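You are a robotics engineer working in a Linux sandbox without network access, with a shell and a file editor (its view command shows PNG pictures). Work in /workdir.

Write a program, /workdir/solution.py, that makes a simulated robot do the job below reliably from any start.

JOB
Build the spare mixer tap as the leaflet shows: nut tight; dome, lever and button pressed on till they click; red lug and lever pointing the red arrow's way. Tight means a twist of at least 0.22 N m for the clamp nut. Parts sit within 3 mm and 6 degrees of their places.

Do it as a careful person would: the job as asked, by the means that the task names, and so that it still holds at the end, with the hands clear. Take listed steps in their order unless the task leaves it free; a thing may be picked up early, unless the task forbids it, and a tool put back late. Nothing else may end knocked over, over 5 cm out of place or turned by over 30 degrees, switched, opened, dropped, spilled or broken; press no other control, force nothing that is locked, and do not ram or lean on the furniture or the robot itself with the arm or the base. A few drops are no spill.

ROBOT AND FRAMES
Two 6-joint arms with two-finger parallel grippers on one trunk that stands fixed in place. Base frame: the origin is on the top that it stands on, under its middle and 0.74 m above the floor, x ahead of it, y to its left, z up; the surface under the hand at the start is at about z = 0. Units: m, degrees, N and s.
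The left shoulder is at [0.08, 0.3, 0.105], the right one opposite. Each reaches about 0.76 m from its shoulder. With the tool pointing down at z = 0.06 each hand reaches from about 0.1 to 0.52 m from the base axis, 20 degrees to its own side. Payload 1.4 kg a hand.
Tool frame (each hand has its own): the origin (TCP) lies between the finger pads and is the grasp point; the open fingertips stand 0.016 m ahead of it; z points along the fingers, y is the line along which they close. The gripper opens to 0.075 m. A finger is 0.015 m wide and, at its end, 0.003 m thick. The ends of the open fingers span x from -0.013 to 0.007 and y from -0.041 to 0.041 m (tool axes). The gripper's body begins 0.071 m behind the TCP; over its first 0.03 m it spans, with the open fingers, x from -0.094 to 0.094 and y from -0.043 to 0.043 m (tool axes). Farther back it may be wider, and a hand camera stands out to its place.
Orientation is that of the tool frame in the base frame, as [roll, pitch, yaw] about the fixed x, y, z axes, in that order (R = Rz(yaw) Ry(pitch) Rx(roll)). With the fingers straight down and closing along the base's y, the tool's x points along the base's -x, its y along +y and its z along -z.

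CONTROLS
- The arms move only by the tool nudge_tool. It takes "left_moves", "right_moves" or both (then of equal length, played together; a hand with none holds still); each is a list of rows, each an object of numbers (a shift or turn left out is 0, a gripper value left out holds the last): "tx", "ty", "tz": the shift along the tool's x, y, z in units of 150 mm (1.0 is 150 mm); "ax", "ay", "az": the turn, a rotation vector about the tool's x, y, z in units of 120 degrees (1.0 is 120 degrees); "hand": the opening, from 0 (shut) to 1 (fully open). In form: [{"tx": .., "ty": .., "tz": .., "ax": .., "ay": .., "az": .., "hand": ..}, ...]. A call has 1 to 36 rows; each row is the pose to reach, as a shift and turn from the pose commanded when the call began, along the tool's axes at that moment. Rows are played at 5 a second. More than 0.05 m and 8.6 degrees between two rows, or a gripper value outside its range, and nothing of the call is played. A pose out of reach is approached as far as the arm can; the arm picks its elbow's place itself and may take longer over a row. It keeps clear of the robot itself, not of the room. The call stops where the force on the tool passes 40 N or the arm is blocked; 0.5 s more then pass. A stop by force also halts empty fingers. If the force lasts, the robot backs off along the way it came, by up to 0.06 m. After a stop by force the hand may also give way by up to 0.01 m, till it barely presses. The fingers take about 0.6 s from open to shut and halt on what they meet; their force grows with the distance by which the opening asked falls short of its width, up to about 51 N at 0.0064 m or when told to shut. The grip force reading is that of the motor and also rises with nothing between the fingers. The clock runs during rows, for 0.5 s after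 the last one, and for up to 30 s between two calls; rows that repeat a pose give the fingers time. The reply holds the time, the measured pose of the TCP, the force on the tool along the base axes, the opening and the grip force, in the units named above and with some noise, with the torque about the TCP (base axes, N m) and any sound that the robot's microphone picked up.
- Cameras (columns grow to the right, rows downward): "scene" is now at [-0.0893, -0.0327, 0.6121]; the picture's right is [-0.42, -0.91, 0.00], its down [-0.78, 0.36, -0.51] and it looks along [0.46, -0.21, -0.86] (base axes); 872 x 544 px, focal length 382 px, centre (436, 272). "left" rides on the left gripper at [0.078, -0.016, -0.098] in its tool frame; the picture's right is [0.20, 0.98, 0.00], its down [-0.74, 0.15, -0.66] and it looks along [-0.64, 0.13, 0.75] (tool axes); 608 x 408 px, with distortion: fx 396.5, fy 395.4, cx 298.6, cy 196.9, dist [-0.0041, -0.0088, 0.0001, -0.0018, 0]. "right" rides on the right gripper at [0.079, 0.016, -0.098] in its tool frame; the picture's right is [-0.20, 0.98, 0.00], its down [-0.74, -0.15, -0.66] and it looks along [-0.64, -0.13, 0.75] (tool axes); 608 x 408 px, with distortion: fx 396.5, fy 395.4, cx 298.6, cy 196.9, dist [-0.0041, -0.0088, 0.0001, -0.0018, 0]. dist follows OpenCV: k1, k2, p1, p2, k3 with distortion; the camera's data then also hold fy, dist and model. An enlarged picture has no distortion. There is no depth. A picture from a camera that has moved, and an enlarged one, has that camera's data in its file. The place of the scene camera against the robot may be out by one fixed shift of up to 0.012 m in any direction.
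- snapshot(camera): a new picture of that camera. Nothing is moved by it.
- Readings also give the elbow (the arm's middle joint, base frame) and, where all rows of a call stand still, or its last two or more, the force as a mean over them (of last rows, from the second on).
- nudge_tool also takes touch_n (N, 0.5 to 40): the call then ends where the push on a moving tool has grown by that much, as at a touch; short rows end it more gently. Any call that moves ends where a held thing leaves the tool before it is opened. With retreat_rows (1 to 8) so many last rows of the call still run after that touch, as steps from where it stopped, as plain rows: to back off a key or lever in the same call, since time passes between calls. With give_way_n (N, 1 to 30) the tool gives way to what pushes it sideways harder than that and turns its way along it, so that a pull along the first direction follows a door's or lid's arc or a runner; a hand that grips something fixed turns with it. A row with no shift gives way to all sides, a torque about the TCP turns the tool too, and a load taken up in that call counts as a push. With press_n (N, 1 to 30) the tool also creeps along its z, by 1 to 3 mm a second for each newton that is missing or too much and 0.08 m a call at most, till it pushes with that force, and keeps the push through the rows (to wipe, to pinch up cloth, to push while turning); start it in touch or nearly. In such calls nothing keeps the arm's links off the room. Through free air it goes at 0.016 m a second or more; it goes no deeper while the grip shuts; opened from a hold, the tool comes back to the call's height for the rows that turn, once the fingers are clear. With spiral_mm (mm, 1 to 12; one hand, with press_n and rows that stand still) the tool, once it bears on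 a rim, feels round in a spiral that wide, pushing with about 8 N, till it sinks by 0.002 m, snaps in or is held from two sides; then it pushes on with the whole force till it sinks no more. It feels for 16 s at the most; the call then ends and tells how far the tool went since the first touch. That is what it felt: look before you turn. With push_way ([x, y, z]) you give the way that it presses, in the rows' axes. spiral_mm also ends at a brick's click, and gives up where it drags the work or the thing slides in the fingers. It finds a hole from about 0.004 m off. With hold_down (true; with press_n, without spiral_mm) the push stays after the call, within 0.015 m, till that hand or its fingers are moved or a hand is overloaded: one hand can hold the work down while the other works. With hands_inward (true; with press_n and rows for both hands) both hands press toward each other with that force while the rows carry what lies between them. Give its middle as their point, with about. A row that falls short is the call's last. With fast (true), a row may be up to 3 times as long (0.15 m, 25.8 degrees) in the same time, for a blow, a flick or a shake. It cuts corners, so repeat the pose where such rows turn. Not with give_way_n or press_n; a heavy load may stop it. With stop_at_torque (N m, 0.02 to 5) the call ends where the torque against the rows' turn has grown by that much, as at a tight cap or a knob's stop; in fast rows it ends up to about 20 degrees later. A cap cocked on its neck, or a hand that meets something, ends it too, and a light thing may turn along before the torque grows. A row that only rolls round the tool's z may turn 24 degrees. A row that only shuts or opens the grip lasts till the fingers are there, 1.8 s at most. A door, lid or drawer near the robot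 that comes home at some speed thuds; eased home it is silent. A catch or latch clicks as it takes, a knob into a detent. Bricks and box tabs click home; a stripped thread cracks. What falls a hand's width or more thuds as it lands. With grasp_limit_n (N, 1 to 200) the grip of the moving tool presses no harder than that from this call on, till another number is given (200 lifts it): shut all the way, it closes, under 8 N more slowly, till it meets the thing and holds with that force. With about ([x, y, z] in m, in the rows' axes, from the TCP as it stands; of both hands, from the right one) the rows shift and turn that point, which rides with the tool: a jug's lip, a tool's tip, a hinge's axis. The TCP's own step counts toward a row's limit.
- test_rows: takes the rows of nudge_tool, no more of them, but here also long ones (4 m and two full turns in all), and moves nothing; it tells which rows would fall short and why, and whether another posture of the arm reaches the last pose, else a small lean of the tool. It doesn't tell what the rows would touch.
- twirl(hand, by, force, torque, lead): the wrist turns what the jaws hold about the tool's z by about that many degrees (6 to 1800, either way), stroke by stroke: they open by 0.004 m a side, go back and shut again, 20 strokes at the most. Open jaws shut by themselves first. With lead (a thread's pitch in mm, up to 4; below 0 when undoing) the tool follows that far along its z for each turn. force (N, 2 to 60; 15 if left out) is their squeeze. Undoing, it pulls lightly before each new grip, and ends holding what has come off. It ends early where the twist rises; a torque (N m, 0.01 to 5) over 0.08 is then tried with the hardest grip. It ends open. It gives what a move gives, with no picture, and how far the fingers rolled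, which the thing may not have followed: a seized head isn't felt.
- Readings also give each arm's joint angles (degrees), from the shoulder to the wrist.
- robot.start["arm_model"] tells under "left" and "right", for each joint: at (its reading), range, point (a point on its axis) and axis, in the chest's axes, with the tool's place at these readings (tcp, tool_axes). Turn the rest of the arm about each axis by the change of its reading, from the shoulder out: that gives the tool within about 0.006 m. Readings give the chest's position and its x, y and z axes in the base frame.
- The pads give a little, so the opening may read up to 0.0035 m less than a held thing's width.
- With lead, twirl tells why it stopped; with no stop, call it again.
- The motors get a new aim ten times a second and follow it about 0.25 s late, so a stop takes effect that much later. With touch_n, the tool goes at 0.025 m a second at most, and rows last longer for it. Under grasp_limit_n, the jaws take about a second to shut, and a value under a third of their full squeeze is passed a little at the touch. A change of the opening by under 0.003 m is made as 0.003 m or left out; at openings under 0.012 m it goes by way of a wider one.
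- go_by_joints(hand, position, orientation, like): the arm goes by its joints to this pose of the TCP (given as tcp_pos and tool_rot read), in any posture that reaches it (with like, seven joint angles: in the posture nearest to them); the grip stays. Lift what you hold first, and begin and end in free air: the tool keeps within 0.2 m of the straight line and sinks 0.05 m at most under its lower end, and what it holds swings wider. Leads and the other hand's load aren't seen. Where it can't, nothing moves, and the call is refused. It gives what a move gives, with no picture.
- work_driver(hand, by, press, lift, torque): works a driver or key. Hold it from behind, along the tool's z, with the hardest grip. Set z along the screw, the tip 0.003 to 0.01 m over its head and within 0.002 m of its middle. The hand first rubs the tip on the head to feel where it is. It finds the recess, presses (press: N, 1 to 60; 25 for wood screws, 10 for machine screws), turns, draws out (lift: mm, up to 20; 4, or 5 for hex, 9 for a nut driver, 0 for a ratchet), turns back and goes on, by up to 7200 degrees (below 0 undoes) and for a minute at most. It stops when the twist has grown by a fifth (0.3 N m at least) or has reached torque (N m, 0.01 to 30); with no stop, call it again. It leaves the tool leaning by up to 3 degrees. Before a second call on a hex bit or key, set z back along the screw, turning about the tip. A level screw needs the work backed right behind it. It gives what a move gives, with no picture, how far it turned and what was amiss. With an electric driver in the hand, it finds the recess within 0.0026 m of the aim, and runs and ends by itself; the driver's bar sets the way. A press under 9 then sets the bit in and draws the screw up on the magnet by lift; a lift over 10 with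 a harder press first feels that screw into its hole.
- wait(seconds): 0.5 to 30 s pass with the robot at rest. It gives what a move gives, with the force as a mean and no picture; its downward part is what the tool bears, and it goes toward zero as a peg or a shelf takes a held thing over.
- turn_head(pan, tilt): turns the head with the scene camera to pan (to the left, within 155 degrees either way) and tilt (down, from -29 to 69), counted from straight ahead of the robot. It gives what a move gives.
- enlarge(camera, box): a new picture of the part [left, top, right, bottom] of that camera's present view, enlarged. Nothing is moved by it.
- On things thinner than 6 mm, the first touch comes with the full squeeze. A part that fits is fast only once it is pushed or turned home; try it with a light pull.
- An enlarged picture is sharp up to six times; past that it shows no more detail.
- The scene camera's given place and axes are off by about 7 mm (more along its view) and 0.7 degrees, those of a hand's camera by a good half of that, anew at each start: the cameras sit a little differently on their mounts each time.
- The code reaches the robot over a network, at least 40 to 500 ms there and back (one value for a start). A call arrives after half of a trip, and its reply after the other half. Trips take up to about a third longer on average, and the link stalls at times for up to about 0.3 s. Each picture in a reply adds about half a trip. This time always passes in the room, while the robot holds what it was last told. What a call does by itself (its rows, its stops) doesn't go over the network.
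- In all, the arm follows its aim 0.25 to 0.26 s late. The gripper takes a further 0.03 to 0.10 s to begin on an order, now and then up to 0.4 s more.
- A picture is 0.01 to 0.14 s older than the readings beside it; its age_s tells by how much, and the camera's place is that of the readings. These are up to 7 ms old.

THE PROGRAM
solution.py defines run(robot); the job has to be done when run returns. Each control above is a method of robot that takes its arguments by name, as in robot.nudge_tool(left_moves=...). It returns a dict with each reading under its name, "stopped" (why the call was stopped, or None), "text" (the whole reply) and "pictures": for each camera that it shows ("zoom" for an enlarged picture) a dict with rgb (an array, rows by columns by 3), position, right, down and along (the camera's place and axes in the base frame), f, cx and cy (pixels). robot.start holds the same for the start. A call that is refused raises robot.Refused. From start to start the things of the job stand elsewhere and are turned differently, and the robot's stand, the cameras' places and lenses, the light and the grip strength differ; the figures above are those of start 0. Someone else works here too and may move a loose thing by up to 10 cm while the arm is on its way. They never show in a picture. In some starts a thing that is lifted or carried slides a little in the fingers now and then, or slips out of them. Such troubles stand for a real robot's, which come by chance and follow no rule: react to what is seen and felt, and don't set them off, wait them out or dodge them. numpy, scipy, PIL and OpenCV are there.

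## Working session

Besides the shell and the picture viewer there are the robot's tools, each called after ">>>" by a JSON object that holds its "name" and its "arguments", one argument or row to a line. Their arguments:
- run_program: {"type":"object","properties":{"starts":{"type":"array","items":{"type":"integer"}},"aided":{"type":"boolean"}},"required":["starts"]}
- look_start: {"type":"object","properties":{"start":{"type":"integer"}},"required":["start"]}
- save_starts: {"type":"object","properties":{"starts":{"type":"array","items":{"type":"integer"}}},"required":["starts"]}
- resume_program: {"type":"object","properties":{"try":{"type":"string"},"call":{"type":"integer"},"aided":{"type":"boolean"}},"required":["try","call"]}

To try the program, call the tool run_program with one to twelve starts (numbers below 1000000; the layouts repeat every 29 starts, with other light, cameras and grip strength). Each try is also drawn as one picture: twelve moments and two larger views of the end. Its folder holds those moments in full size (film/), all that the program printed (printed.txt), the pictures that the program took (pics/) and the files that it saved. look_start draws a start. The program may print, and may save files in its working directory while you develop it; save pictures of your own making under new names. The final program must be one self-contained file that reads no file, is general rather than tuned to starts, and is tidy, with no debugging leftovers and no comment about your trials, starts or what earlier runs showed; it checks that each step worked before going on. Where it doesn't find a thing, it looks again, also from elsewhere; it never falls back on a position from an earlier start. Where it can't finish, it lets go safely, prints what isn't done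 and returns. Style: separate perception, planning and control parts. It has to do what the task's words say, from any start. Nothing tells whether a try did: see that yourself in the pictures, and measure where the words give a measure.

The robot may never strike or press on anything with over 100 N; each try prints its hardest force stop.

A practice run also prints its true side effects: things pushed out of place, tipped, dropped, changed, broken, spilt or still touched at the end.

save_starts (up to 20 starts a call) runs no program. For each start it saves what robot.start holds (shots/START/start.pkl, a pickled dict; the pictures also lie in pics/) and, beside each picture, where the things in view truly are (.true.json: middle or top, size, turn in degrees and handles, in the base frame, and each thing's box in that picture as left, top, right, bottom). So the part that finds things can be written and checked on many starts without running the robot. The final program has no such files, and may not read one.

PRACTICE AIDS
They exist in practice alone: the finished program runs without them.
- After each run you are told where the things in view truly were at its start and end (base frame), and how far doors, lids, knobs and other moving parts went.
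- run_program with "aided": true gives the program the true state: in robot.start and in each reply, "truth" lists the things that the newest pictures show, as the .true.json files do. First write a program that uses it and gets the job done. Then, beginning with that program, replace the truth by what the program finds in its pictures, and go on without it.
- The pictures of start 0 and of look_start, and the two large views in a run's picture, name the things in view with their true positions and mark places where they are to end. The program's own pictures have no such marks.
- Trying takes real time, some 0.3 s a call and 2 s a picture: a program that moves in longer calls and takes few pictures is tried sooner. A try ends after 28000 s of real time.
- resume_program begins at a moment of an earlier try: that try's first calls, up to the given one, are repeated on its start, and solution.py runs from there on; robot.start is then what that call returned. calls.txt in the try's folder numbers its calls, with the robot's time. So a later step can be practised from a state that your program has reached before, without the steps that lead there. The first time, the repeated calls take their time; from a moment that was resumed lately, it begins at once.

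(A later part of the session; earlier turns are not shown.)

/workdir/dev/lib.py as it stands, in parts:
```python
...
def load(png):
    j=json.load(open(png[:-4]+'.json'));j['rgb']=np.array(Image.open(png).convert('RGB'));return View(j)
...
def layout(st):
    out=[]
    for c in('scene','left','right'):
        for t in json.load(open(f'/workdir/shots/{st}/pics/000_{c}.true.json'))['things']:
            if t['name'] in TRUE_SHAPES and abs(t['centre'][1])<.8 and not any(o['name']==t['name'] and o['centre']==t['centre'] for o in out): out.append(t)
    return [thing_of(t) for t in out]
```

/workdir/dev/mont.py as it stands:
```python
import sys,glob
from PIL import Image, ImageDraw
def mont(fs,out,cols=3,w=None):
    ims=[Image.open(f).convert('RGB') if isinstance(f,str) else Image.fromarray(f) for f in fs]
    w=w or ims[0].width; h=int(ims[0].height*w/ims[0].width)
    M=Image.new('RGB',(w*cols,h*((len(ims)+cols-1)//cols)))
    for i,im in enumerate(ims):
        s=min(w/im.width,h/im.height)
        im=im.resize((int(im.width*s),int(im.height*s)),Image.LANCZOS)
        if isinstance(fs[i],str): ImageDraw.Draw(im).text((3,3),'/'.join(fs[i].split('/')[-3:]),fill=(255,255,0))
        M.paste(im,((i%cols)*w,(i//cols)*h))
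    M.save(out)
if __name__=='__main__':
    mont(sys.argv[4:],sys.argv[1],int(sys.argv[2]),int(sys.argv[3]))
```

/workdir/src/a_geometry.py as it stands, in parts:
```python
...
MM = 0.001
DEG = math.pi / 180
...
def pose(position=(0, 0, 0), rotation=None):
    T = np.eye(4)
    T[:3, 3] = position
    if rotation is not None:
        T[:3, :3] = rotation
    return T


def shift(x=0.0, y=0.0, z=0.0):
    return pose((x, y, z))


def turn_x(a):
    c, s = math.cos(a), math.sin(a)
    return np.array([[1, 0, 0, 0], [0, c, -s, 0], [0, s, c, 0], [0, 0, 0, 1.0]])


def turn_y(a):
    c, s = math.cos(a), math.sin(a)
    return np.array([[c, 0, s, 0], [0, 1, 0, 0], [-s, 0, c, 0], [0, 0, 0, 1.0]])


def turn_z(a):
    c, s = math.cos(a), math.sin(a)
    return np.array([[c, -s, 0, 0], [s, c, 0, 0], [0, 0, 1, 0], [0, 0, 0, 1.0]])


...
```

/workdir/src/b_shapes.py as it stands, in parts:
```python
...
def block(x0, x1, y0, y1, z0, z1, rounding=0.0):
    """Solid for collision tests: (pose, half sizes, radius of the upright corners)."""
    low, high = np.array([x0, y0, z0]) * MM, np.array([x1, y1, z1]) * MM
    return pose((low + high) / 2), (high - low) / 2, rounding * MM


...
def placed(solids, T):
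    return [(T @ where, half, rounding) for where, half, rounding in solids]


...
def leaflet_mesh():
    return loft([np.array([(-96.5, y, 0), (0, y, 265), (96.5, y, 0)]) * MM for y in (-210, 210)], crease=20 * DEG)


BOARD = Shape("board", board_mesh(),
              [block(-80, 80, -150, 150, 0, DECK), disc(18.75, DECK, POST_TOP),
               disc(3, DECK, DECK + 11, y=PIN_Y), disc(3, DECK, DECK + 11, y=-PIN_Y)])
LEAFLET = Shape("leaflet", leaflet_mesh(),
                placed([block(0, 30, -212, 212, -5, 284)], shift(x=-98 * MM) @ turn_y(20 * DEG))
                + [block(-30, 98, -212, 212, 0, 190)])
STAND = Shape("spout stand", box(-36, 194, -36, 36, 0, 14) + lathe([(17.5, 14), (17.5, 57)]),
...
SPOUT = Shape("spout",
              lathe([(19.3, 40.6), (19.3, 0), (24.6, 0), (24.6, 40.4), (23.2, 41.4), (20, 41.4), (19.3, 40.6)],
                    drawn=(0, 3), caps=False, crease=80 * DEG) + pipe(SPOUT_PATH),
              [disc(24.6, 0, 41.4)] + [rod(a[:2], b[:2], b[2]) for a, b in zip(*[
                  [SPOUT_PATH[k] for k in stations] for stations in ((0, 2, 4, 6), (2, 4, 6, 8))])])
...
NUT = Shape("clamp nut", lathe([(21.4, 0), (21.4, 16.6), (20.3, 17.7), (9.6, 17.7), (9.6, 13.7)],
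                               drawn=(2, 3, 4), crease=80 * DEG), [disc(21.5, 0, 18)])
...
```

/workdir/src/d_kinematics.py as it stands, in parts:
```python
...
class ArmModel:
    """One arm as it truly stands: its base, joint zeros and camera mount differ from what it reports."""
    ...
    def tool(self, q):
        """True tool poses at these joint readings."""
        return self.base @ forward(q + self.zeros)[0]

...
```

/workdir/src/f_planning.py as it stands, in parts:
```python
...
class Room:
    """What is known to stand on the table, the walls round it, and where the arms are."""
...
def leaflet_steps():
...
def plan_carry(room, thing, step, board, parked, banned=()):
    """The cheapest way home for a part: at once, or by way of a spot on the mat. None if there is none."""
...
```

View /tmp/a.png

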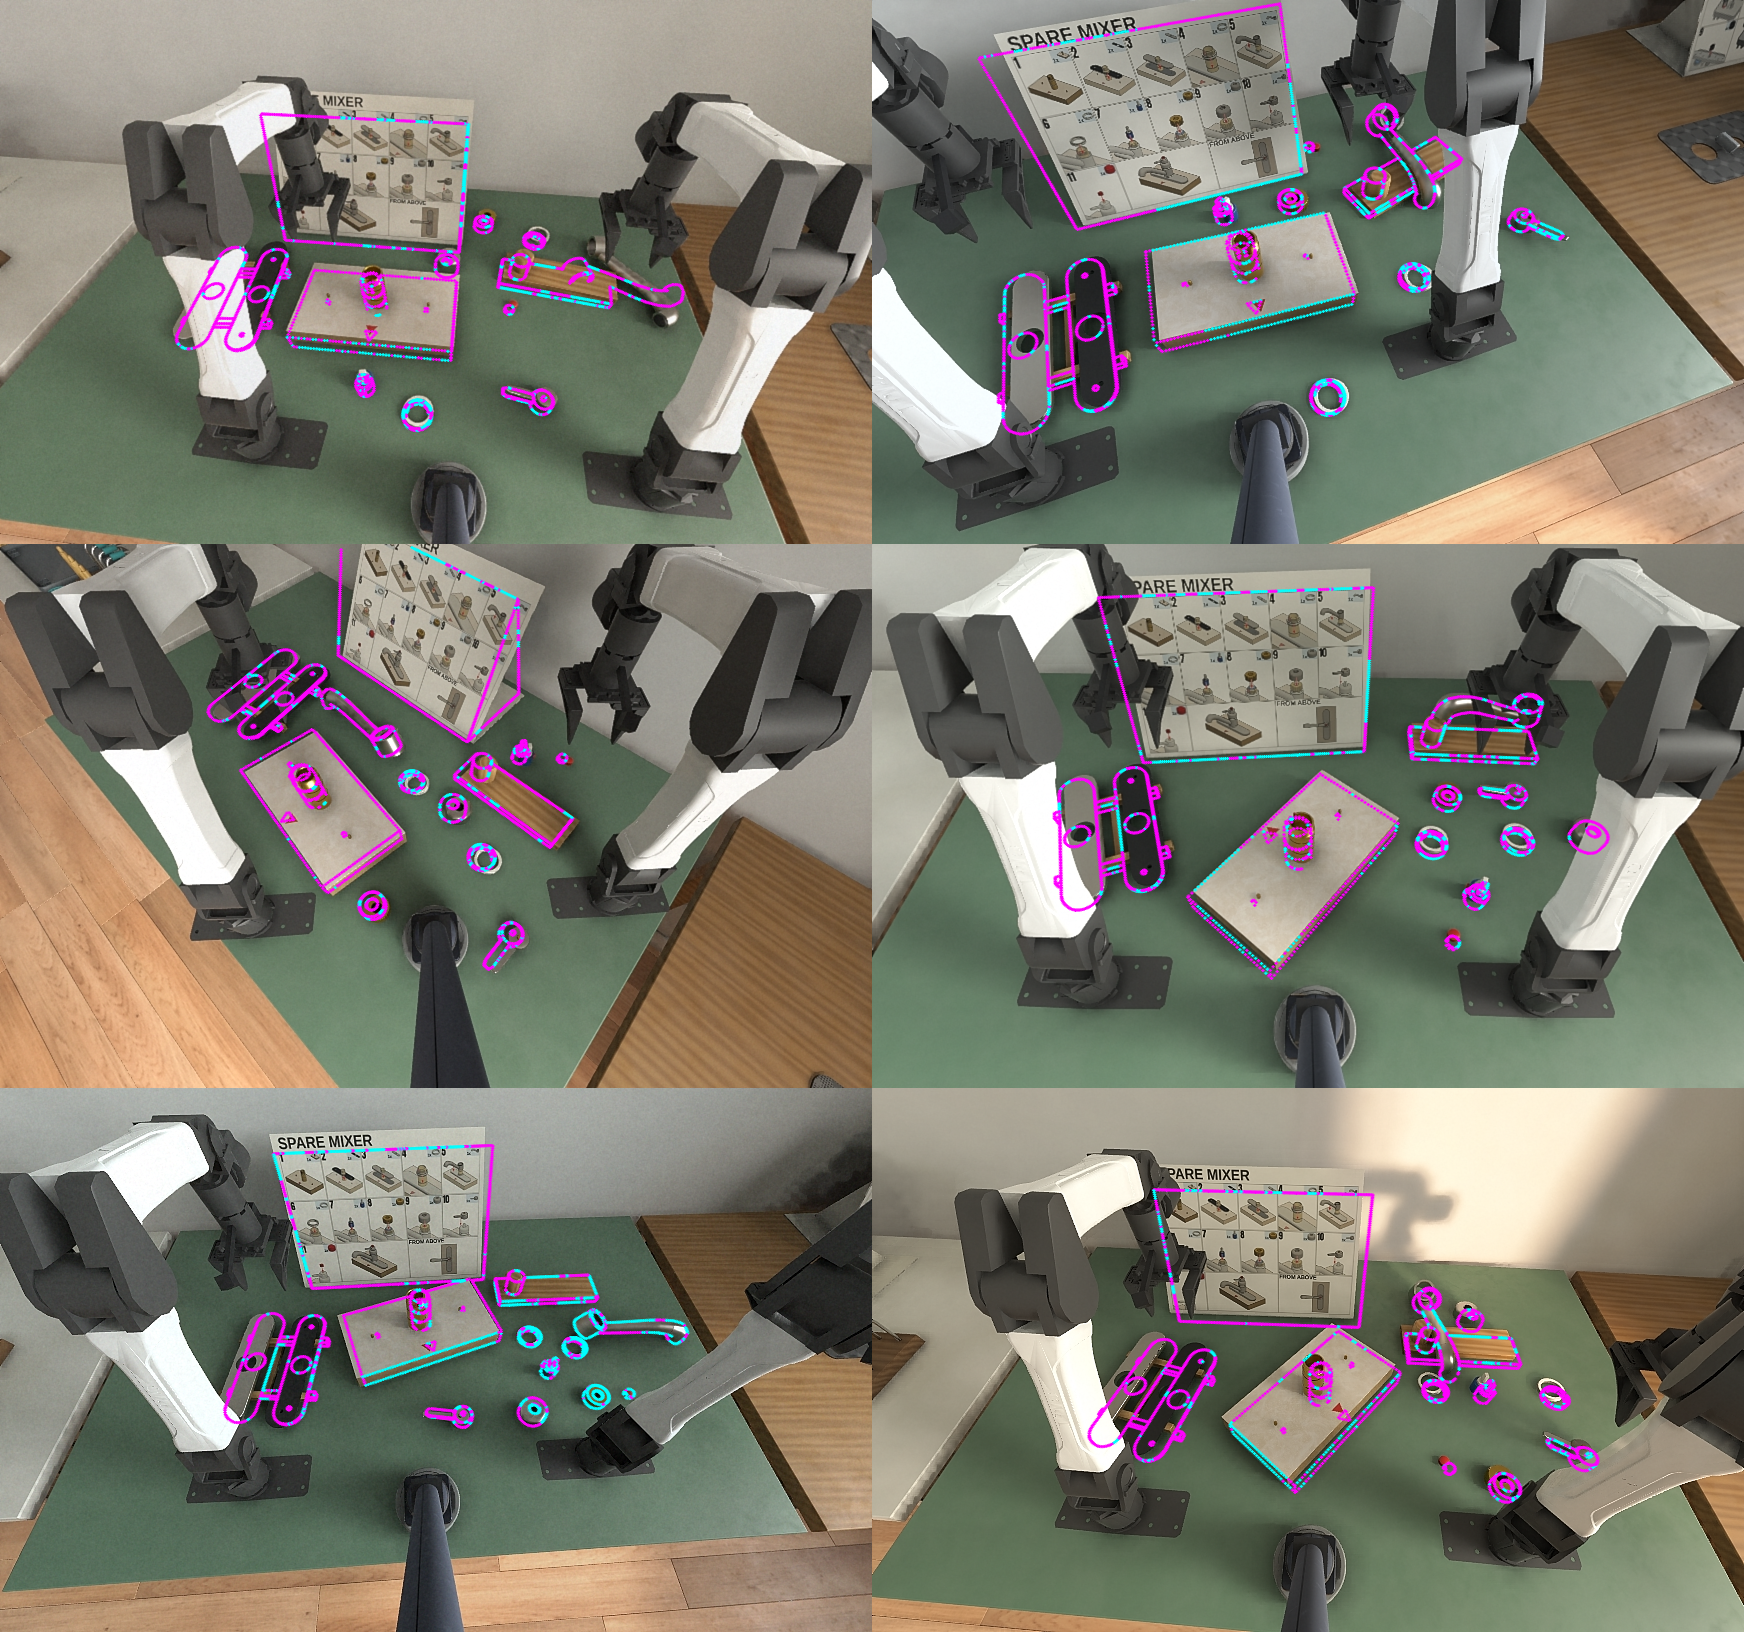

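```bash
cd /workdir; python3 - <<'E'
s=open('src/b_shapes.py').read()
s=s.replace("(-96.5, y, 0), (0, y, 265), (96.5, y, 0)","(-96.5, y, 0), (37, y, 265), (96.5, y, 0)")
s=s.replace("""placed([block(0, 30, -212, 212, -5, 284)], shift(x=-98 * MM) @ turn_y(20 * DEG))
                + [block(-30, 98, -212, 212, 0, 190)])""","""placed([block(0, 40, -212, 212, -5, 299)], shift(x=-98 * MM) @ turn_y(26.8 * DEG))
                + [block(-20, 98, -212, 212, 0, 150)])""")
open('src/b_shapes.py','w').write(s)
E
cd dev; python3 -c "
import json
print([t for t in json.load(open('../shots/4/pics/000_scene.true.json'))['things'] if 'swivel' in t['name']])"
cat > plan1.py <<'E'
from lib import *
PARK={'left':np.array([25,-42,12,80,0,0])*DEG,'right':np.array([-25,-42,12,80,0,0])*DEG}
def make_room(st):
    room=Room();room.things=layout(st)
    for s in PARK: room.arms[s]=ArmModel(s,np.eye(4));room.postures[s]=PARK[s]
    room.mat=np.array([(1,0,-.68),(0,1,-.65),(0,-1,-.7),(-1,0,-.1)])
    if st==4:
        sp=room.all(SPOUT)[0];sp.T=pose((.432,-.342,.021))@turn_z(-120*DEG)@turn_x(-90*DEG)@pose((-.0855,0,-.063))
    return room
def hl(T):
    z=T[:3,2];y=T[:3,1];return round(math.degrees(math.atan2(-y[0],y[1]))),round(math.degrees(math.asin(-T[2,0])))
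if __name__=='__main__':
  print(ArmModel('left',np.eye(4)).tool(PARK['left']))
  steps=leaflet_steps();print([len(s.grasps.T) for s in steps],[s.grasps.sees_mouth.sum() for s in steps])
  for st in map(int,sys.argv[1:]):
    room=make_room(st);board=room.all(BOARD)[0].T;out=[];t0=time.time()
    for step in steps:
        c=[t for t in room.all(step.shape) if not t.fitted]
        if not c: out.append('-');continue
        th=c[0];txt=''
        for leg in range(3):
            p=plan_carry(room,th,step,board,PARK)
            if p is None: txt+='NONE';break
            txt+='%s%d/%.1f'%(p.side[0].upper(),hl(th.T@step.grasps.T[p.grasp])[1],p.cost)
            if p.spot is None:break
            th.T=p.spot;txt+='>'
        th.T=board@shift(z=step.home if step.shape is not NUT else .114);th.fitted=True
        out.append(step.shape.name[:4]+':'+txt)
    print(st,' '.join(out),'%.0fs'%(time.time()-t0),flush=True)
E
python3 plan1.py $(seq 0 14) > /tmp/p1.txt & python3 plan1.py $(seq 15 28) > /tmp/p2.txt; wait; cat /tmp/p1.txt /tmp/p2.txt
```

```text
[{'name': 'swivel spout', 'centre': [0.432, -0.342, 0.021], 'size': [0.049, 0.22, 0.126], 'yaw': 14.0, 'tilt': 90, 'foot_top_z': [-0.008, 0.051], 'box': [587, 236, 679, 329]}]
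[[-0.6943 -0.4226  0.5826  0.1926]
 [-0.3237  0.9063  0.2717  0.3618]
 [-0.6428  0.     -0.766   0.2633]
 [ 0.      0.      0.      1.    ]]
[72, 72, 432, 271, 432, 48, 432, 432, 218, 432] [np.int64(72), np.int64(72), np.int64(432), np.int64(161), np.int64(432), np.int64(28), np.int64(432), np.int64(432), np.int64(218), np.int64(432)]
0 gask:NONE deck:NONE bear:NONE spou:NONE - cart:NONE clam:NONE dome:R15/1.4 leve:R20/1.0 butt:NONE 1s
1 gask:NONE deck:NONE bear:NONE spou:NONE bear:NONE cart:NONE clam:NONE dome:L20/1.5 leve:L20/1.1 butt:L20/0.3 2s
2 gask:NONE deck:NONE bear:NONE spou:NONE bear:NONE cart:NONE clam:NONE dome:L35/1.8 leve:L25/1.1 butt:L20/0.3 1s
3 gask:NONE deck:NONE bear:NONE spou:NONE bear:NONE cart:NONE clam:NONE dome:L25/1.5 leve:R-10/3.9>L25/1.1 butt:L20/0.3 2s
4 gask:NONE deck:NONE bear:NONE spou:NONE bear:NONE cart:NONE clam:NONE dome:L15/1.4 leve:L20/1.0 butt:L25/0.4 1s
5 gask:NONE deck:NONE bear:NONE spou:NONE bear:NONE cart:NONE clam:NONE dome:L30/1.9 leve:L25/1.0 butt:L20/0.4 1s
6 gask:NONE deck:NONE bear:NONE spou:NONE bear:NONE cart:NONE clam:NONE dome:R15/1.4 leve:R15/3.2>R20/1.0 butt:R20/0.3 2s
7 gask:NONE deck:NONE bear:NONE spou:NONE bear:NONE cart:NONE clam:NONE dome:R30/1.7 leve:R30/1.1 butt:NONE 2s
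8 gask:NONE deck:NONE bear:NONE spou:NONE bear:NONE cart:NONE clam:NONE dome:R25/1.5 leve:R25/1.3 butt:L25/0.3 2s
9 gask:NONE deck:NONE bear:NONE spou:NONE bear:NONE cart:NONE clam:NONE dome:R15/1.5 leve:R-15/5.3 butt:R20/0.3 1s
10 gask:NONE deck:NONE bear:NONE spou:NONE bear:NONE cart:NONE clam:NONE dome:R25/1.5 leve:R25/1.0 butt:L20/0.3 2s
11 gask:NONE deck:NONE bear:NONE spou:NONE bear:NONE cart:NONE clam:NONE dome:R15/1.4 leve:R25/1.2 butt:R20/0.4 1s
12 gask:NONE deck:NONE bear:NONE spou:NONE bear:NONE cart:NONE clam:NONE - leve:R20/1.2 butt:R40/1.5 1s
13 gask:NONE deck:NONE bear:NONE spou:NONE bear:NONE cart:NONE clam:NONE dome:L25/1.6 leve:L20/1.3 butt:R35/3.6>L30/1.0 2s
14 gask:NONE deck:NONE bear:NONE spou:NONE bear:NONE cart:NONE clam:NONE dome:L15/1.4 leve:R10/3.1>L20/1.0 butt:L25/0.3 2s
[[-0.6943 -0.4226  0.5826  0.1926]
 [-0.3237  0.9063  0.2717  0.3618]
 [-0.6428  0.     -0.766   0.2633]
 [ 0.      0.      0.      1.    ]]
[72, 72, 432, 271, 432, 48, 432, 432, 218, 432] [np.int64(72), np.int64(72), np.int64(432), np.int64(161), np.int64(432), np.int64(28), np.int64(432), np.int64(432), np.int64(218), np.int64(432)]
15 gask:NONE deck:NONE bear:NONE spou:NONE bear:NONE cart:NONE clam:NONE dome:R20/1.5 leve:R30/3.1 butt:L25/0.3 1s
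16 gask:NONE deck:NONE bear:NONE spou:NONE bear:NONE cart:NONE clam:NONE dome:L15/1.4 leve:R5/3.2>L20/0.9 butt:R35/0.6 2s
17 gask:NONE deck:NONE bear:NONE spou:NONE bear:NONE cart:NONE clam:NONE dome:R15/1.4 leve:R20/1.1 butt:L30/0.5 2s
18 gask:NONE deck:NONE bear:NONE spou:NONE bear:NONE cart:NONE clam:NONE dome:R40/2.0 leve:L20/1.1 butt:L25/0.6 1s
19 gask:NONE deck:NONE bear:NONE spou:NONE bear:NONE cart:NONE clam:NONE dome:L20/1.6 leve:R-15/5.5>L25/1.0 butt:R25/0.6 2s
20 gask:NONE deck:NONE bear:NONE spou:NONE bear:NONE cart:NONE clam:NONE dome:R20/1.5 leve:NONE butt:L20/0.3 2s
21 gask:NONE deck:NONE bear:NONE spou:NONE bear:NONE cart:NONE clam:NONE dome:R20/1.5 leve:R15/3.2>R25/1.1 butt:R40/1.3 2s
22 gask:NONE deck:NONE bear:NONE spou:NONE bear:NONE cart:NONE clam:NONE dome:R15/1.5 leve:R20/1.0 butt:L25/0.4 1s
23 gask:NONE deck:NONE bear:NONE spou:NONE bear:NONE cart:NONE clam:NONE dome:L25/1.6 leve:R0/3.4>L25/1.0 butt:R30/0.5 2s
24 gask:NONE deck:NONE bear:NONE spou:NONE bear:NONE cart:NONE clam:NONE dome:L15/1.4 leve:L35/1.7 butt:L20/0.4 2s
25 gask:NONE deck:NONE bear:NONE spou:NONE bear:NONE cart:NONE clam:NONE dome:R10/1.6 leve:R20/0.9 butt:R20/0.3 2s
26 gask:NONE deck:NONE bear:NONE spou:NONE bear:NONE cart:NONE clam:NONE dome:R20/1.5 - butt:R25/0.3 1s
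27 gask:NONE deck:NONE bear:NONE spou:NONE bear:NONE cart:NONE clam:NONE dome:R40/2.0 leve:L35/1.3 butt:L35/0.6 1s
28 gask:NONE deck:NONE bear:NONE spou:NONE bear:NONE cart:NONE clam:NONE dome:R25/1.5 leve:R5/3.3>L25/1.0 butt:L25/0.3 2s
```

```bash
cd /workdir; ls -la . src dev; wc -l src/*
```

```text
.:
total 52
drwxr-xr-x  8 agent agent  4096 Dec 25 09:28 .
drwxr-xr-x 22 root  root   4096 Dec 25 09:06 ..
drwxr-xr-x  2 agent agent  4096 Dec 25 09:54 dev
drwxr-xr-x  2 agent agent  4096 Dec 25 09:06 pics
drwxr-xr-x  9 agent agent  4096 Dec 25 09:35 runs
drwxr-xr-x 31 agent agent  4096 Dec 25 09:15 shots
-rw-r--r--  1 agent agent 16206 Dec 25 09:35 solution.py
drwxr-xr-x  2 agent agent  4096 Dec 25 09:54 src
drwxr-xr-x  3 agent agent  4096 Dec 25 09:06 start0

dev:
total 120
drwxr-xr-x 2 agent agent  4096 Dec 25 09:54 .
drwxr-xr-x 8 agent agent  4096 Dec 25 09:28 ..
-rw-r--r-- 1 agent agent  1036 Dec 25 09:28 board1.py
-rw-r--r-- 1 agent agent  1127 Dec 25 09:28 board2.py
-rw-r--r-- 1 agent agent  1780 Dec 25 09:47 brdz.py
-rw-r--r-- 1 agent agent  1296 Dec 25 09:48 brdz2.py
-rw-r--r-- 1 agent agent  1425 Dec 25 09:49 brdz3.py
-rw-r--r-- 1 agent agent  1310 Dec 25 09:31 cal.txt
-rw-r--r-- 1 agent agent  2185 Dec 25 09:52 cal2.pkl
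-rw-r--r-- 1 agent agent  2308 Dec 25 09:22 ctl0.py
-rw-r--r-- 1 agent agent  2042 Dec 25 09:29 errm.py
-rw-r--r-- 1 agent agent  1617 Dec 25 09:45 fing.py
-rw-r--r-- 1 agent agent  1274 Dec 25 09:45 fing2.py
-rw-r--r-- 1 agent agent  2021 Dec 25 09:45 fing3.py
-rw-r--r-- 1 agent agent   867 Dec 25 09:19 k0.py
-rw-r--r-- 1 agent agent  2510 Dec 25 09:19 kin.py
-rw-r--r-- 1 agent agent  5723 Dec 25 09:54 lib.py
-rw-r--r-- 1 agent agent   755 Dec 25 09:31 mkcal.py
-rw-r--r-- 1 agent agent   708 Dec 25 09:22 mont.py
-rw-r--r-- 1 agent agent  1510 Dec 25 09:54 plan1.py
-rw-r--r-- 1 agent agent 13454 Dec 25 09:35 pre.py
-rw-r--r-- 1 agent agent   643 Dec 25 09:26 q.py
-rw-r--r-- 1 agent agent  1959 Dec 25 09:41 shp1.py
-rw-r--r-- 1 agent agent  2710 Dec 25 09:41 shp2.py
-rw-r--r-- 1 agent agent  2259 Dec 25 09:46 shp3.py
-rw-r--r-- 1 agent agent   362 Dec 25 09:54 v.py

src:
total 68
drwxr-xr-x 2 agent agent  4096 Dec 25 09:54 .
drwxr-xr-x 8 agent agent  4096 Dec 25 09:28 ..
-rw-r--r-- 1 agent agent  6788 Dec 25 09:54 a_geometry.py
-rw-r--r-- 1 agent agent  8634 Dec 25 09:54 b_shapes.py
-rw-r--r-- 1 agent agent  9937 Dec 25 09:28 c_vision.py
-rw-r--r-- 1 agent agent  7611 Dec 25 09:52 d_kinematics.py
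-rw-r--r-- 1 agent agent 18653 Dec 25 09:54 f_planning.py
  191 src/a_geometry.py
  169 src/b_shapes.py
  185 src/c_vision.py
  148 src/d_kinematics.py
  366 src/f_planning.py
 1059 total
```

```bash
cd /workdir; cat src/a_geometry.py src/b_shapes.py
```

```text
import math

import cv2
import numpy as np
from scipy.optimize import least_squares
from scipy.sparse.csgraph import dijkstra
from scipy.spatial import ConvexHull
from scipy.spatial.transform import Rotation

# ======================================================================================
# GEOMETRY: poses are 4x4 matrices, lengths are metres, angles are radians
# ======================================================================================

MM = 0.001
DEG = math.pi / 180
UP = np.array([0.0, 0.0, 1.0])


def pose(position=(0, 0, 0), rotation=None):
    T = np.eye(4)
    T[:3, 3] = position
    if rotation is not None:
        T[:3, :3] = rotation
    return T


def shift(x=0.0, y=0.0, z=0.0):
    return pose((x, y, z))


def turn_x(a):
    c, s = math.cos(a), math.sin(a)
    return np.array([[1, 0, 0, 0], [0, c, -s, 0], [0, s, c, 0], [0, 0, 0, 1.0]])


def turn_y(a):
    c, s = math.cos(a), math.sin(a)
    return np.array([[c, 0, s, 0], [0, 1, 0, 0], [-s, 0, c, 0], [0, 0, 0, 1.0]])


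def turn_z(a):
    c, s = math.cos(a), math.sin(a)
    return np.array([[c, -s, 0, 0], [s, c, 0, 0], [0, 0, 1, 0], [0, 0, 0, 1.0]])


def twist(x):
    """Pose from six numbers: a shift and a rotation vector."""
    return pose(x[:3], cv2.Rodrigues(np.array(x[3:6], float))[0])


def untwist(T):
    return np.r_[T[:3, 3], Rotation.from_matrix(T[:3, :3]).as_rotvec()]


def inv(T):
    return pose(-T[:3, :3].T @ T[:3, 3], T[:3, :3].T)


def apply(T, points):
    return np.asarray(points) @ T[:3, :3].T + T[:3, 3]


def moved(T, x):
    """T shifted and turned about its own origin, along the axes of its parent frame."""
    D = twist(x)
    return pose(T[:3, 3] + D[:3, 3], D[:3, :3] @ T[:3, :3])


def offset(A, B):
    """The six numbers with which moved() takes A to B."""
    return np.r_[B[:3, 3] - A[:3, 3], Rotation.from_matrix(B[:3, :3] @ A[:3, :3].T).as_rotvec()]


def raised(T, height):
    return shift(z=height) @ T


def unit(v):
    return v / (np.linalg.norm(v, axis=-1, keepdims=True) + 1e-12)


def norm(v):
    return float(np.linalg.norm(v))


def wrap(a):
    return (a + math.pi) % (2 * math.pi) - math.pi


def yaw_of(T):
    return math.atan2(T[1, 0] - T[0, 1], T[0, 0] + T[1, 1])


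def tilt_of(T):
    return math.acos(min(1.0, max(-1.0, T[2, 2])))


class Mesh:
    """Closed or open triangle surface that knows which of its edges show in a picture."""

    def __init__(self, vertices, faces, lines=(), crease=50 * DEG):
        self.vertices, self.faces = np.array(vertices, float), np.array(faces, int).reshape(-1, 3)
        a, b, c = self.vertices[self.faces].transpose(1, 0, 2)
        self.normals = unit(np.cross(b - a, c - a))
        owners = {}
        for k, face in enumerate(self.faces.tolist()):
            for i in range(3):
                owners.setdefault(tuple(sorted((face[i], face[i - 1]))), []).append(k)
        self.edges = np.array(list(owners), int).reshape(-1, 2)
        self.sides = np.array([(o[0], o[-1]) for o in owners.values()], int).reshape(-1, 2)
        bend = (self.normals[self.sides[:, 0]] * self.normals[self.sides[:, 1]]).sum(1)
        drawn = {tuple(sorted(line)) for line in lines}
        self.sharp = (bend < math.cos(crease)) | np.array([e in drawn for e in owners])

    def __add__(self, other):
        both = object.__new__(Mesh)
        count = len(self.vertices)
        both.vertices = np.vstack([self.vertices, other.vertices])
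        both.faces = np.vstack([self.faces, other.faces + count])
        both.normals = np.vstack([self.normals, other.normals])
        both.edges = np.vstack([self.edges, other.edges + count])
        both.sides = np.vstack([self.sides, other.sides + len(self.faces)])
        both.sharp = np.r_[self.sharp, other.sharp]
        return both

    def at(self, T):
        placed = object.__new__(Mesh)
        placed.__dict__.update(self.__dict__, vertices=apply(T, self.vertices), normals=self.normals @ T[:3, :3].T)
        return placed

    def facing(self, eye):
        return ((eye - self.vertices[self.faces[:, 0]]) * self.normals).sum(1) > 0

    def outline(self, eye):
        """Vertex pairs of the creases and contours that face the eye."""
        front = self.facing(eye)[self.sides]
        return self.edges[(front[:, 0] != front[:, 1]) | (self.sharp & front.any(1))]

    def hides(self, eye, points, gap=0.8 * MM):
        """Which of the points lie behind this surface, seen from the eye."""
        a, b, c = (self.vertices[self.faces[self.facing(eye)]] - eye).transpose(1, 0, 2)
        rays = points - eye
        volume = (a * np.cross(b, c)).sum(1)
        u, v, w = (rays.astype(np.float32) @ (np.cross(p, q) / volume[:, None]).T.astype(np.float32)
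                   for p, q in ((b, c), (c, a), (a, b)))
        beyond = 1 + gap / np.linalg.norm(rays, axis=1, keepdims=True)
        return ((u > 1e-5) & (v > 1e-5) & (w > 1e-5) & (u + v + w > beyond)).any(1)


def loft(loops, drawn=(), caps=True, crease=50 * DEG):
    """Skin over loops of equal length, each anticlockwise seen from the next; drawn loops always show."""
    count = len(loops[0])
    faces = []
    for base in range(0, count * (len(loops) - 1), count):
        for i in range(count):
            j = (i + 1) % count
            faces += [(base + i, base + j, base + count + j), (base + i, base + count + j, base + count + i)]
    if caps:
        last = count * (len(loops) - 1)
        for i in range(1, count - 1):
            faces += [(0, i + 1, i), (last, last + i, last + i + 1)]
    lines = [(k * count + i, k * count + (i + 1) % count) for k in drawn for i in range(count)]
    return Mesh(np.vstack(loops), faces, lines, crease)


def lathe(profile, drawn=(), caps=True, sides=40, crease=50 * DEG):
    """Turned body from (radius, height) pairs in millimetres, outside upward and inside downward."""
    a = np.arange(sides) * 2 * math.pi / sides
    grow = MM * (1 + (math.pi / sides) ** 2 / 3)
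    return loft([np.c_[r * grow * np.cos(a), r * grow * np.sin(a), np.full(sides, z * MM)] for r, z in profile],
                drawn, caps, crease)


def prism(outline, low, high):
    """Upright prism over a convex anticlockwise outline, in millimetres."""
    return loft([np.c_[outline, np.full(len(outline), z)] * MM for z in (low, high)])


def box(x0, x1, y0, y1, z0, z1):
    return prism([(x0, y0), (x1, y0), (x1, y1), (x0, y1)], z0, z1)


def hull(points, crease=25 * DEG):
    """Convex body round points in millimetres."""
    points = np.array(points, float) * MM
    body = ConvexHull(points)
    faces = body.simplices.copy()
    a, b, c = points[faces].transpose(1, 0, 2)
    flipped = (np.cross(b - a, c - a) * body.equations[:, :3]).sum(1) < 0
    faces[flipped] = faces[flipped, ::-1]
    return Mesh(points, faces, crease=crease)


# ======================================================================================
# SHAPES of the parts, the fixtures and the fingers, in millimetres
# A part's frame has its origin under its axis and x toward its lug, handle or nozzle.
# ======================================================================================

def block(x0, x1, y0, y1, z0, z1, rounding=0.0):
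    """Solid for collision tests: (pose, half sizes, radius of the upright corners)."""
    low, high = np.array([x0, y0, z0]) * MM, np.array([x1, y1, z1]) * MM
    return pose((low + high) / 2), (high - low) / 2, rounding * MM


def disc(radius, z0, z1, x=0.0, y=0.0):
    return block(x - radius, x + radius, y - radius, y + radius, z0, z1, radius)


def rod(a, b, radius):
    """Round solid between two (x, z) points."""
    (x0, z0), (x1, z1) = a, b
    T = shift((x0 + x1) / 2 * MM, 0, (z0 + z1) / 2 * MM) @ turn_y(math.atan2(x1 - x0, z1 - z0))
    return T, np.array([radius, radius, math.hypot(x1 - x0, z1 - z0) / 2 + 1]) * MM, radius * MM


def placed(solids, T):
    return [(T @ where, half, rounding) for where, half, rounding in solids]


def circle(radius, z, count=12, x=0.0, y=0.0):
    a = (np.arange(count) + 0.5) * 2 * math.pi / count
    return np.c_[x + radius * np.cos(a), y + radius * np.sin(a), np.full(count, z)]


def stadium(half_width, half_length):
    a = np.linspace(0, math.pi, 17)
    end = np.c_[half_width * np.cos(a), half_length - half_width + half_width * np.sin(a)]
    return np.vstack([end, -end])


def slab(levels):
    """Plate with round ends, from (half width, half length, height) levels."""
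    return loft([np.c_[stadium(w, n), np.full(34, z)] * MM for w, n, z in levels], crease=60 * DEG)


def hole(radius, top, y=0.0):
    """Rim of a hole in a flat face."""
    return lathe([(radius + 0.3, top + 0.05), (radius, top + 0.05)], drawn=(1,), caps=False).at(shift(y=y * MM))


def pipe(path, sides=16):
    """Bent pipe along (x, z, radius) stations."""
    path = np.array(path, float)
    runs = unit(np.diff(path[:, :2], axis=0))
    tangents = unit(np.vstack([runs[:1], runs[1:] + runs[:-1], runs[-1:]]))
    a = np.arange(sides) * 2 * math.pi / sides
    return loft([np.c_[x - tz * r * np.sin(a), r * np.cos(a), z + tx * r * np.sin(a)] * MM
                 for (x, z, r), (tx, tz) in zip(path, tangents)], crease=70 * DEG)


class Shape:
    """What a thing looks like (mesh) and what it is in the way of (solids)."""

    def __init__(self, name, mesh, solids):
        self.name, self.mesh, self.solids = name, mesh, solids
        self.top = float(mesh.vertices[:, 2].max())
        self.middle = (mesh.vertices.min(0) + mesh.vertices.max(0)) / 2
        self.radius = float(np.linalg.norm(mesh.vertices - self.middle, axis=1).max())
        self.skin = np.vstack([skin_of(solid) for solid in solids])


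def skin_of(solid):
    """Points spread over the rims of a solid."""
    T, half, rounding = solid
    a = np.arange(8) * math.pi / 4 + math.pi / 8
    way = np.c_[np.cos(a), np.sin(a)]
    corners = np.sign(way) * (half[:2] - rounding) + way * rounding
    rim = np.vstack([np.linspace(p, q, max(1, int(norm(p - q) / 0.025)), endpoint=False)
                     for p, q in zip(corners, np.roll(corners, 1, axis=0))])
    heights = np.linspace(-half[2], half[2], 2 + int(half[2] / 0.02))
    return apply(T, np.vstack([np.c_[rim, np.full(len(rim), z)] for z in heights]))


DECK = 40.9
POST_TOP = 127.0
PIN_Y = 95.75
SPOUT_PATH = [(21, 17.8, 11.0), (62, 52.0, 11.9), (100, 85.5, 13.0), (120, 99.8, 13.9), (140, 109.0, 15.3),
              (157, 112.5, 16.2), (169, 109.0, 16.3), (176, 100.0, 16.4), (178, 92.0, 16.5)]


def board_mesh():
    mesh = box(-80, 80, -150, 150, 4.3, DECK) + lathe(
        [(18.75, DECK), (18.75, 68.2), (18.75, 70.7), (18.75, 97.3), (18.75, 99.7), (18.75, 112.3), (17.8, 113.3),
         (17.8, 124.2), (16.5, POST_TOP), (14.9, POST_TOP), (14.3, 126.2), (14.3, 102)],
        drawn=(1, 2, 3, 4, 10), crease=80 * DEG)
    for side in (-1, 1):
        mesh += box(13.8, 17.6, *sorted((side * 3.6, side * 6.0)), 113.1, 127.2)
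        mesh += lathe([(2.77, DECK), (2.77, DECK + 6.7), (1.2, DECK + 10.7)], sides=12).at(shift(y=side * PIN_Y * MM))
    arrow = np.array([(53.5, -11, DECK + 0.1), (73.5, 0, DECK + 0.1), (53.5, 11, DECK + 0.1)]) * MM
    return mesh + Mesh(arrow, [(0, 1, 2)], [(0, 1), (1, 2), (0, 2)])


def lever_mesh():
    hub = lathe([(18, 0), (18, 17), (16, 21.3), (3.1, 22.4), (3.1, 28), (2.5, 28.8)], drawn=(2,), crease=70 * DEG)
    stations = [(16, 7.1, 13.5, 19.5), (61, 7.1, 26.5, 32.5), (68.4, 4.4, 29.3, 33.8)]
    return hub + loft([np.array([(x, -y, a), (x, y, a), (x, y, b), (x, -y, b)]) * MM for x, y, a, b in stations])


def leaflet_mesh():
    return loft([np.array([(-96.5, y, 0), (37, y, 265), (96.5, y, 0)]) * MM for y in (-210, 210)], crease=20 * DEG)


BOARD = Shape("board", board_mesh(),
              [block(-80, 80, -150, 150, 0, DECK), disc(18.75, DECK, POST_TOP),
               disc(3, DECK, DECK + 11, y=PIN_Y), disc(3, DECK, DECK + 11, y=-PIN_Y)])
LEAFLET = Shape("leaflet", leaflet_mesh(),
                placed([block(0, 40, -212, 212, -5, 299)], shift(x=-98 * MM) @ turn_y(26.8 * DEG))
                + [block(-20, 98, -212, 212, 0, 150)])
STAND = Shape("spout stand", box(-36, 194, -36, 36, 0, 14) + lathe([(17.5, 14), (17.5, 57)]),
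              [block(-36, 194, -36, 36, 0, 14), disc(17.5, 14, 57)])
REST = Shape("plate rest", box(-85, 85, 58, 70, 0, 14) + box(-85, 85, -70, -58, 0, 14),
             [block(-85, 85, 58, 70, 0, 14), block(-85, 85, -70, -58, 0, 14), block(-7, 7, -60, 60, 0, 10)])
GASKET = Shape("gasket",
               slab([(28, 127, 0), (28, 127, 4)]) + hole(19.4, 4) + hole(3.5, 4, y=PIN_Y) + hole(3.5, 4, y=-PIN_Y),
               [block(-28, 28, -127, 127, 0, 4, 28)])
PLATE = Shape("deck plate", slab([(27.5, 126, 0), (27.5, 126, 7.5), (26.6, 125.1, 10), (24.5, 123, 11)]) + hole(19.4, 11),
              [block(-27.5, 27.5, -126, 126, 0, 11, 27.5)])
RING = Shape("bearing ring",
             lathe([(19.1, 7.2), (19.1, 0), (24, 0), (24, 7.3), (23.3, 8), (19.9, 8), (19.1, 7.2)],
                   drawn=(0, 4), caps=False, crease=60 * DEG),
             [disc(24, 0, 8)])
SPOUT = Shape("spout",
              lathe([(19.3, 40.6), (19.3, 0), (24.6, 0), (24.6, 40.4), (23.2, 41.4), (20, 41.4), (19.3, 40.6)],
                    drawn=(0, 3), caps=False, crease=80 * DEG) + pipe(SPOUT_PATH),
              [disc(24.6, 0, 41.4)] + [rod(a[:2], b[:2], b[2]) for a, b in zip(*[
                  [SPOUT_PATH[k] for k in stations] for stations in ((0, 2, 4, 6), (2, 4, 6, 8))])])
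CARTRIDGE = Shape("cartridge",
                  lathe([(14, 0), (14, 25.6), (13.2, 26.4), (9.1, 26.4), (9.1, 31), (8.3, 31.8)],
                        drawn=(1,), crease=80 * DEG)
                  + box(-3.5, 3.5, -5.1, 5.1, 31.8, 51.5) + box(13, 17.3, -2.9, 2.9, 9, 21),
                  [disc(14, 0, 26.4), disc(9.1, 26.4, 31.8), block(-3.5, 3.5, -5.1, 5.1, 31.8, 51.5),
                   block(13, 17.3, -2.9, 2.9, 9, 21)])
NUT = Shape("clamp nut", lathe([(21.4, 0), (21.4, 16.6), (20.3, 17.7), (9.6, 17.7), (9.6, 13.7)],
                               drawn=(2, 3, 4), crease=80 * DEG), [disc(21.5, 0, 18)])
DOME = Shape("dome", lathe([(25, 0), (25, 16), (24.2, 21.5), (21.2, 24.2), (17, 25.7), (9.7, 25.7), (9.7, 20.9)],
                           crease=80 * DEG), [disc(25, 0, 26)])
LEVER = Shape("lever", lever_mesh(), [disc(18, 0, 22), disc(3.1, 22, 28.8), rod((16, 16.5), (68, 31), 7)])
BUTTON = Shape("button", lathe([(8.5, 0), (8.5, 8.2), (5, 9.9), (0.3, 10.5)], drawn=(1,), crease=80 * DEG),
               [disc(8.5, 0, 10.5)])

# Sections of a finger: z, back edge x, inner face y at the back and at the front, outer face y at the front.
FINGER_SECTIONS = [(-62.8, -95.4, 4.7, 3.8, 21.4), (-50, -93.2, 3.5, 3.1, 21.5), (-40, -57.1, 2.5, 2.5, 17.5),
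                   (-28, -43.3, 1.2, 1.7, 12.6), (-16, -30.7, 0, 1, 7.55), (-6, -24, 0, 1, 5.07),
                   (4, -17.1, 0, 1, 3.56), (16.4, -5.1, 0, 0.7, 1.3)]
FINGER_FRONT = 6.5
FINGERTIP = np.array([1.0, 0.0, 16.3]) * MM
FULL_OPENING = 75 * MM


def finger_mesh(side):
    loops = [np.array([(back, y_back, z), (FINGER_FRONT, y_front, z), (FINGER_FRONT, outer, z),
                       (back, min(outer, y_back + 10), z)]) for z, back, y_back, y_front, outer in FINGER_SECTIONS]
    return loft([(loop * (1, side, 1))[::side] * MM for loop in loops])


FINGERS = {side: finger_mesh(side) for side in (1, -1)}


def fingers_at(opening):
    return FINGERS[1].at(shift(y=opening / 2)) + FINGERS[-1].at(shift(y=-opening / 2))
```

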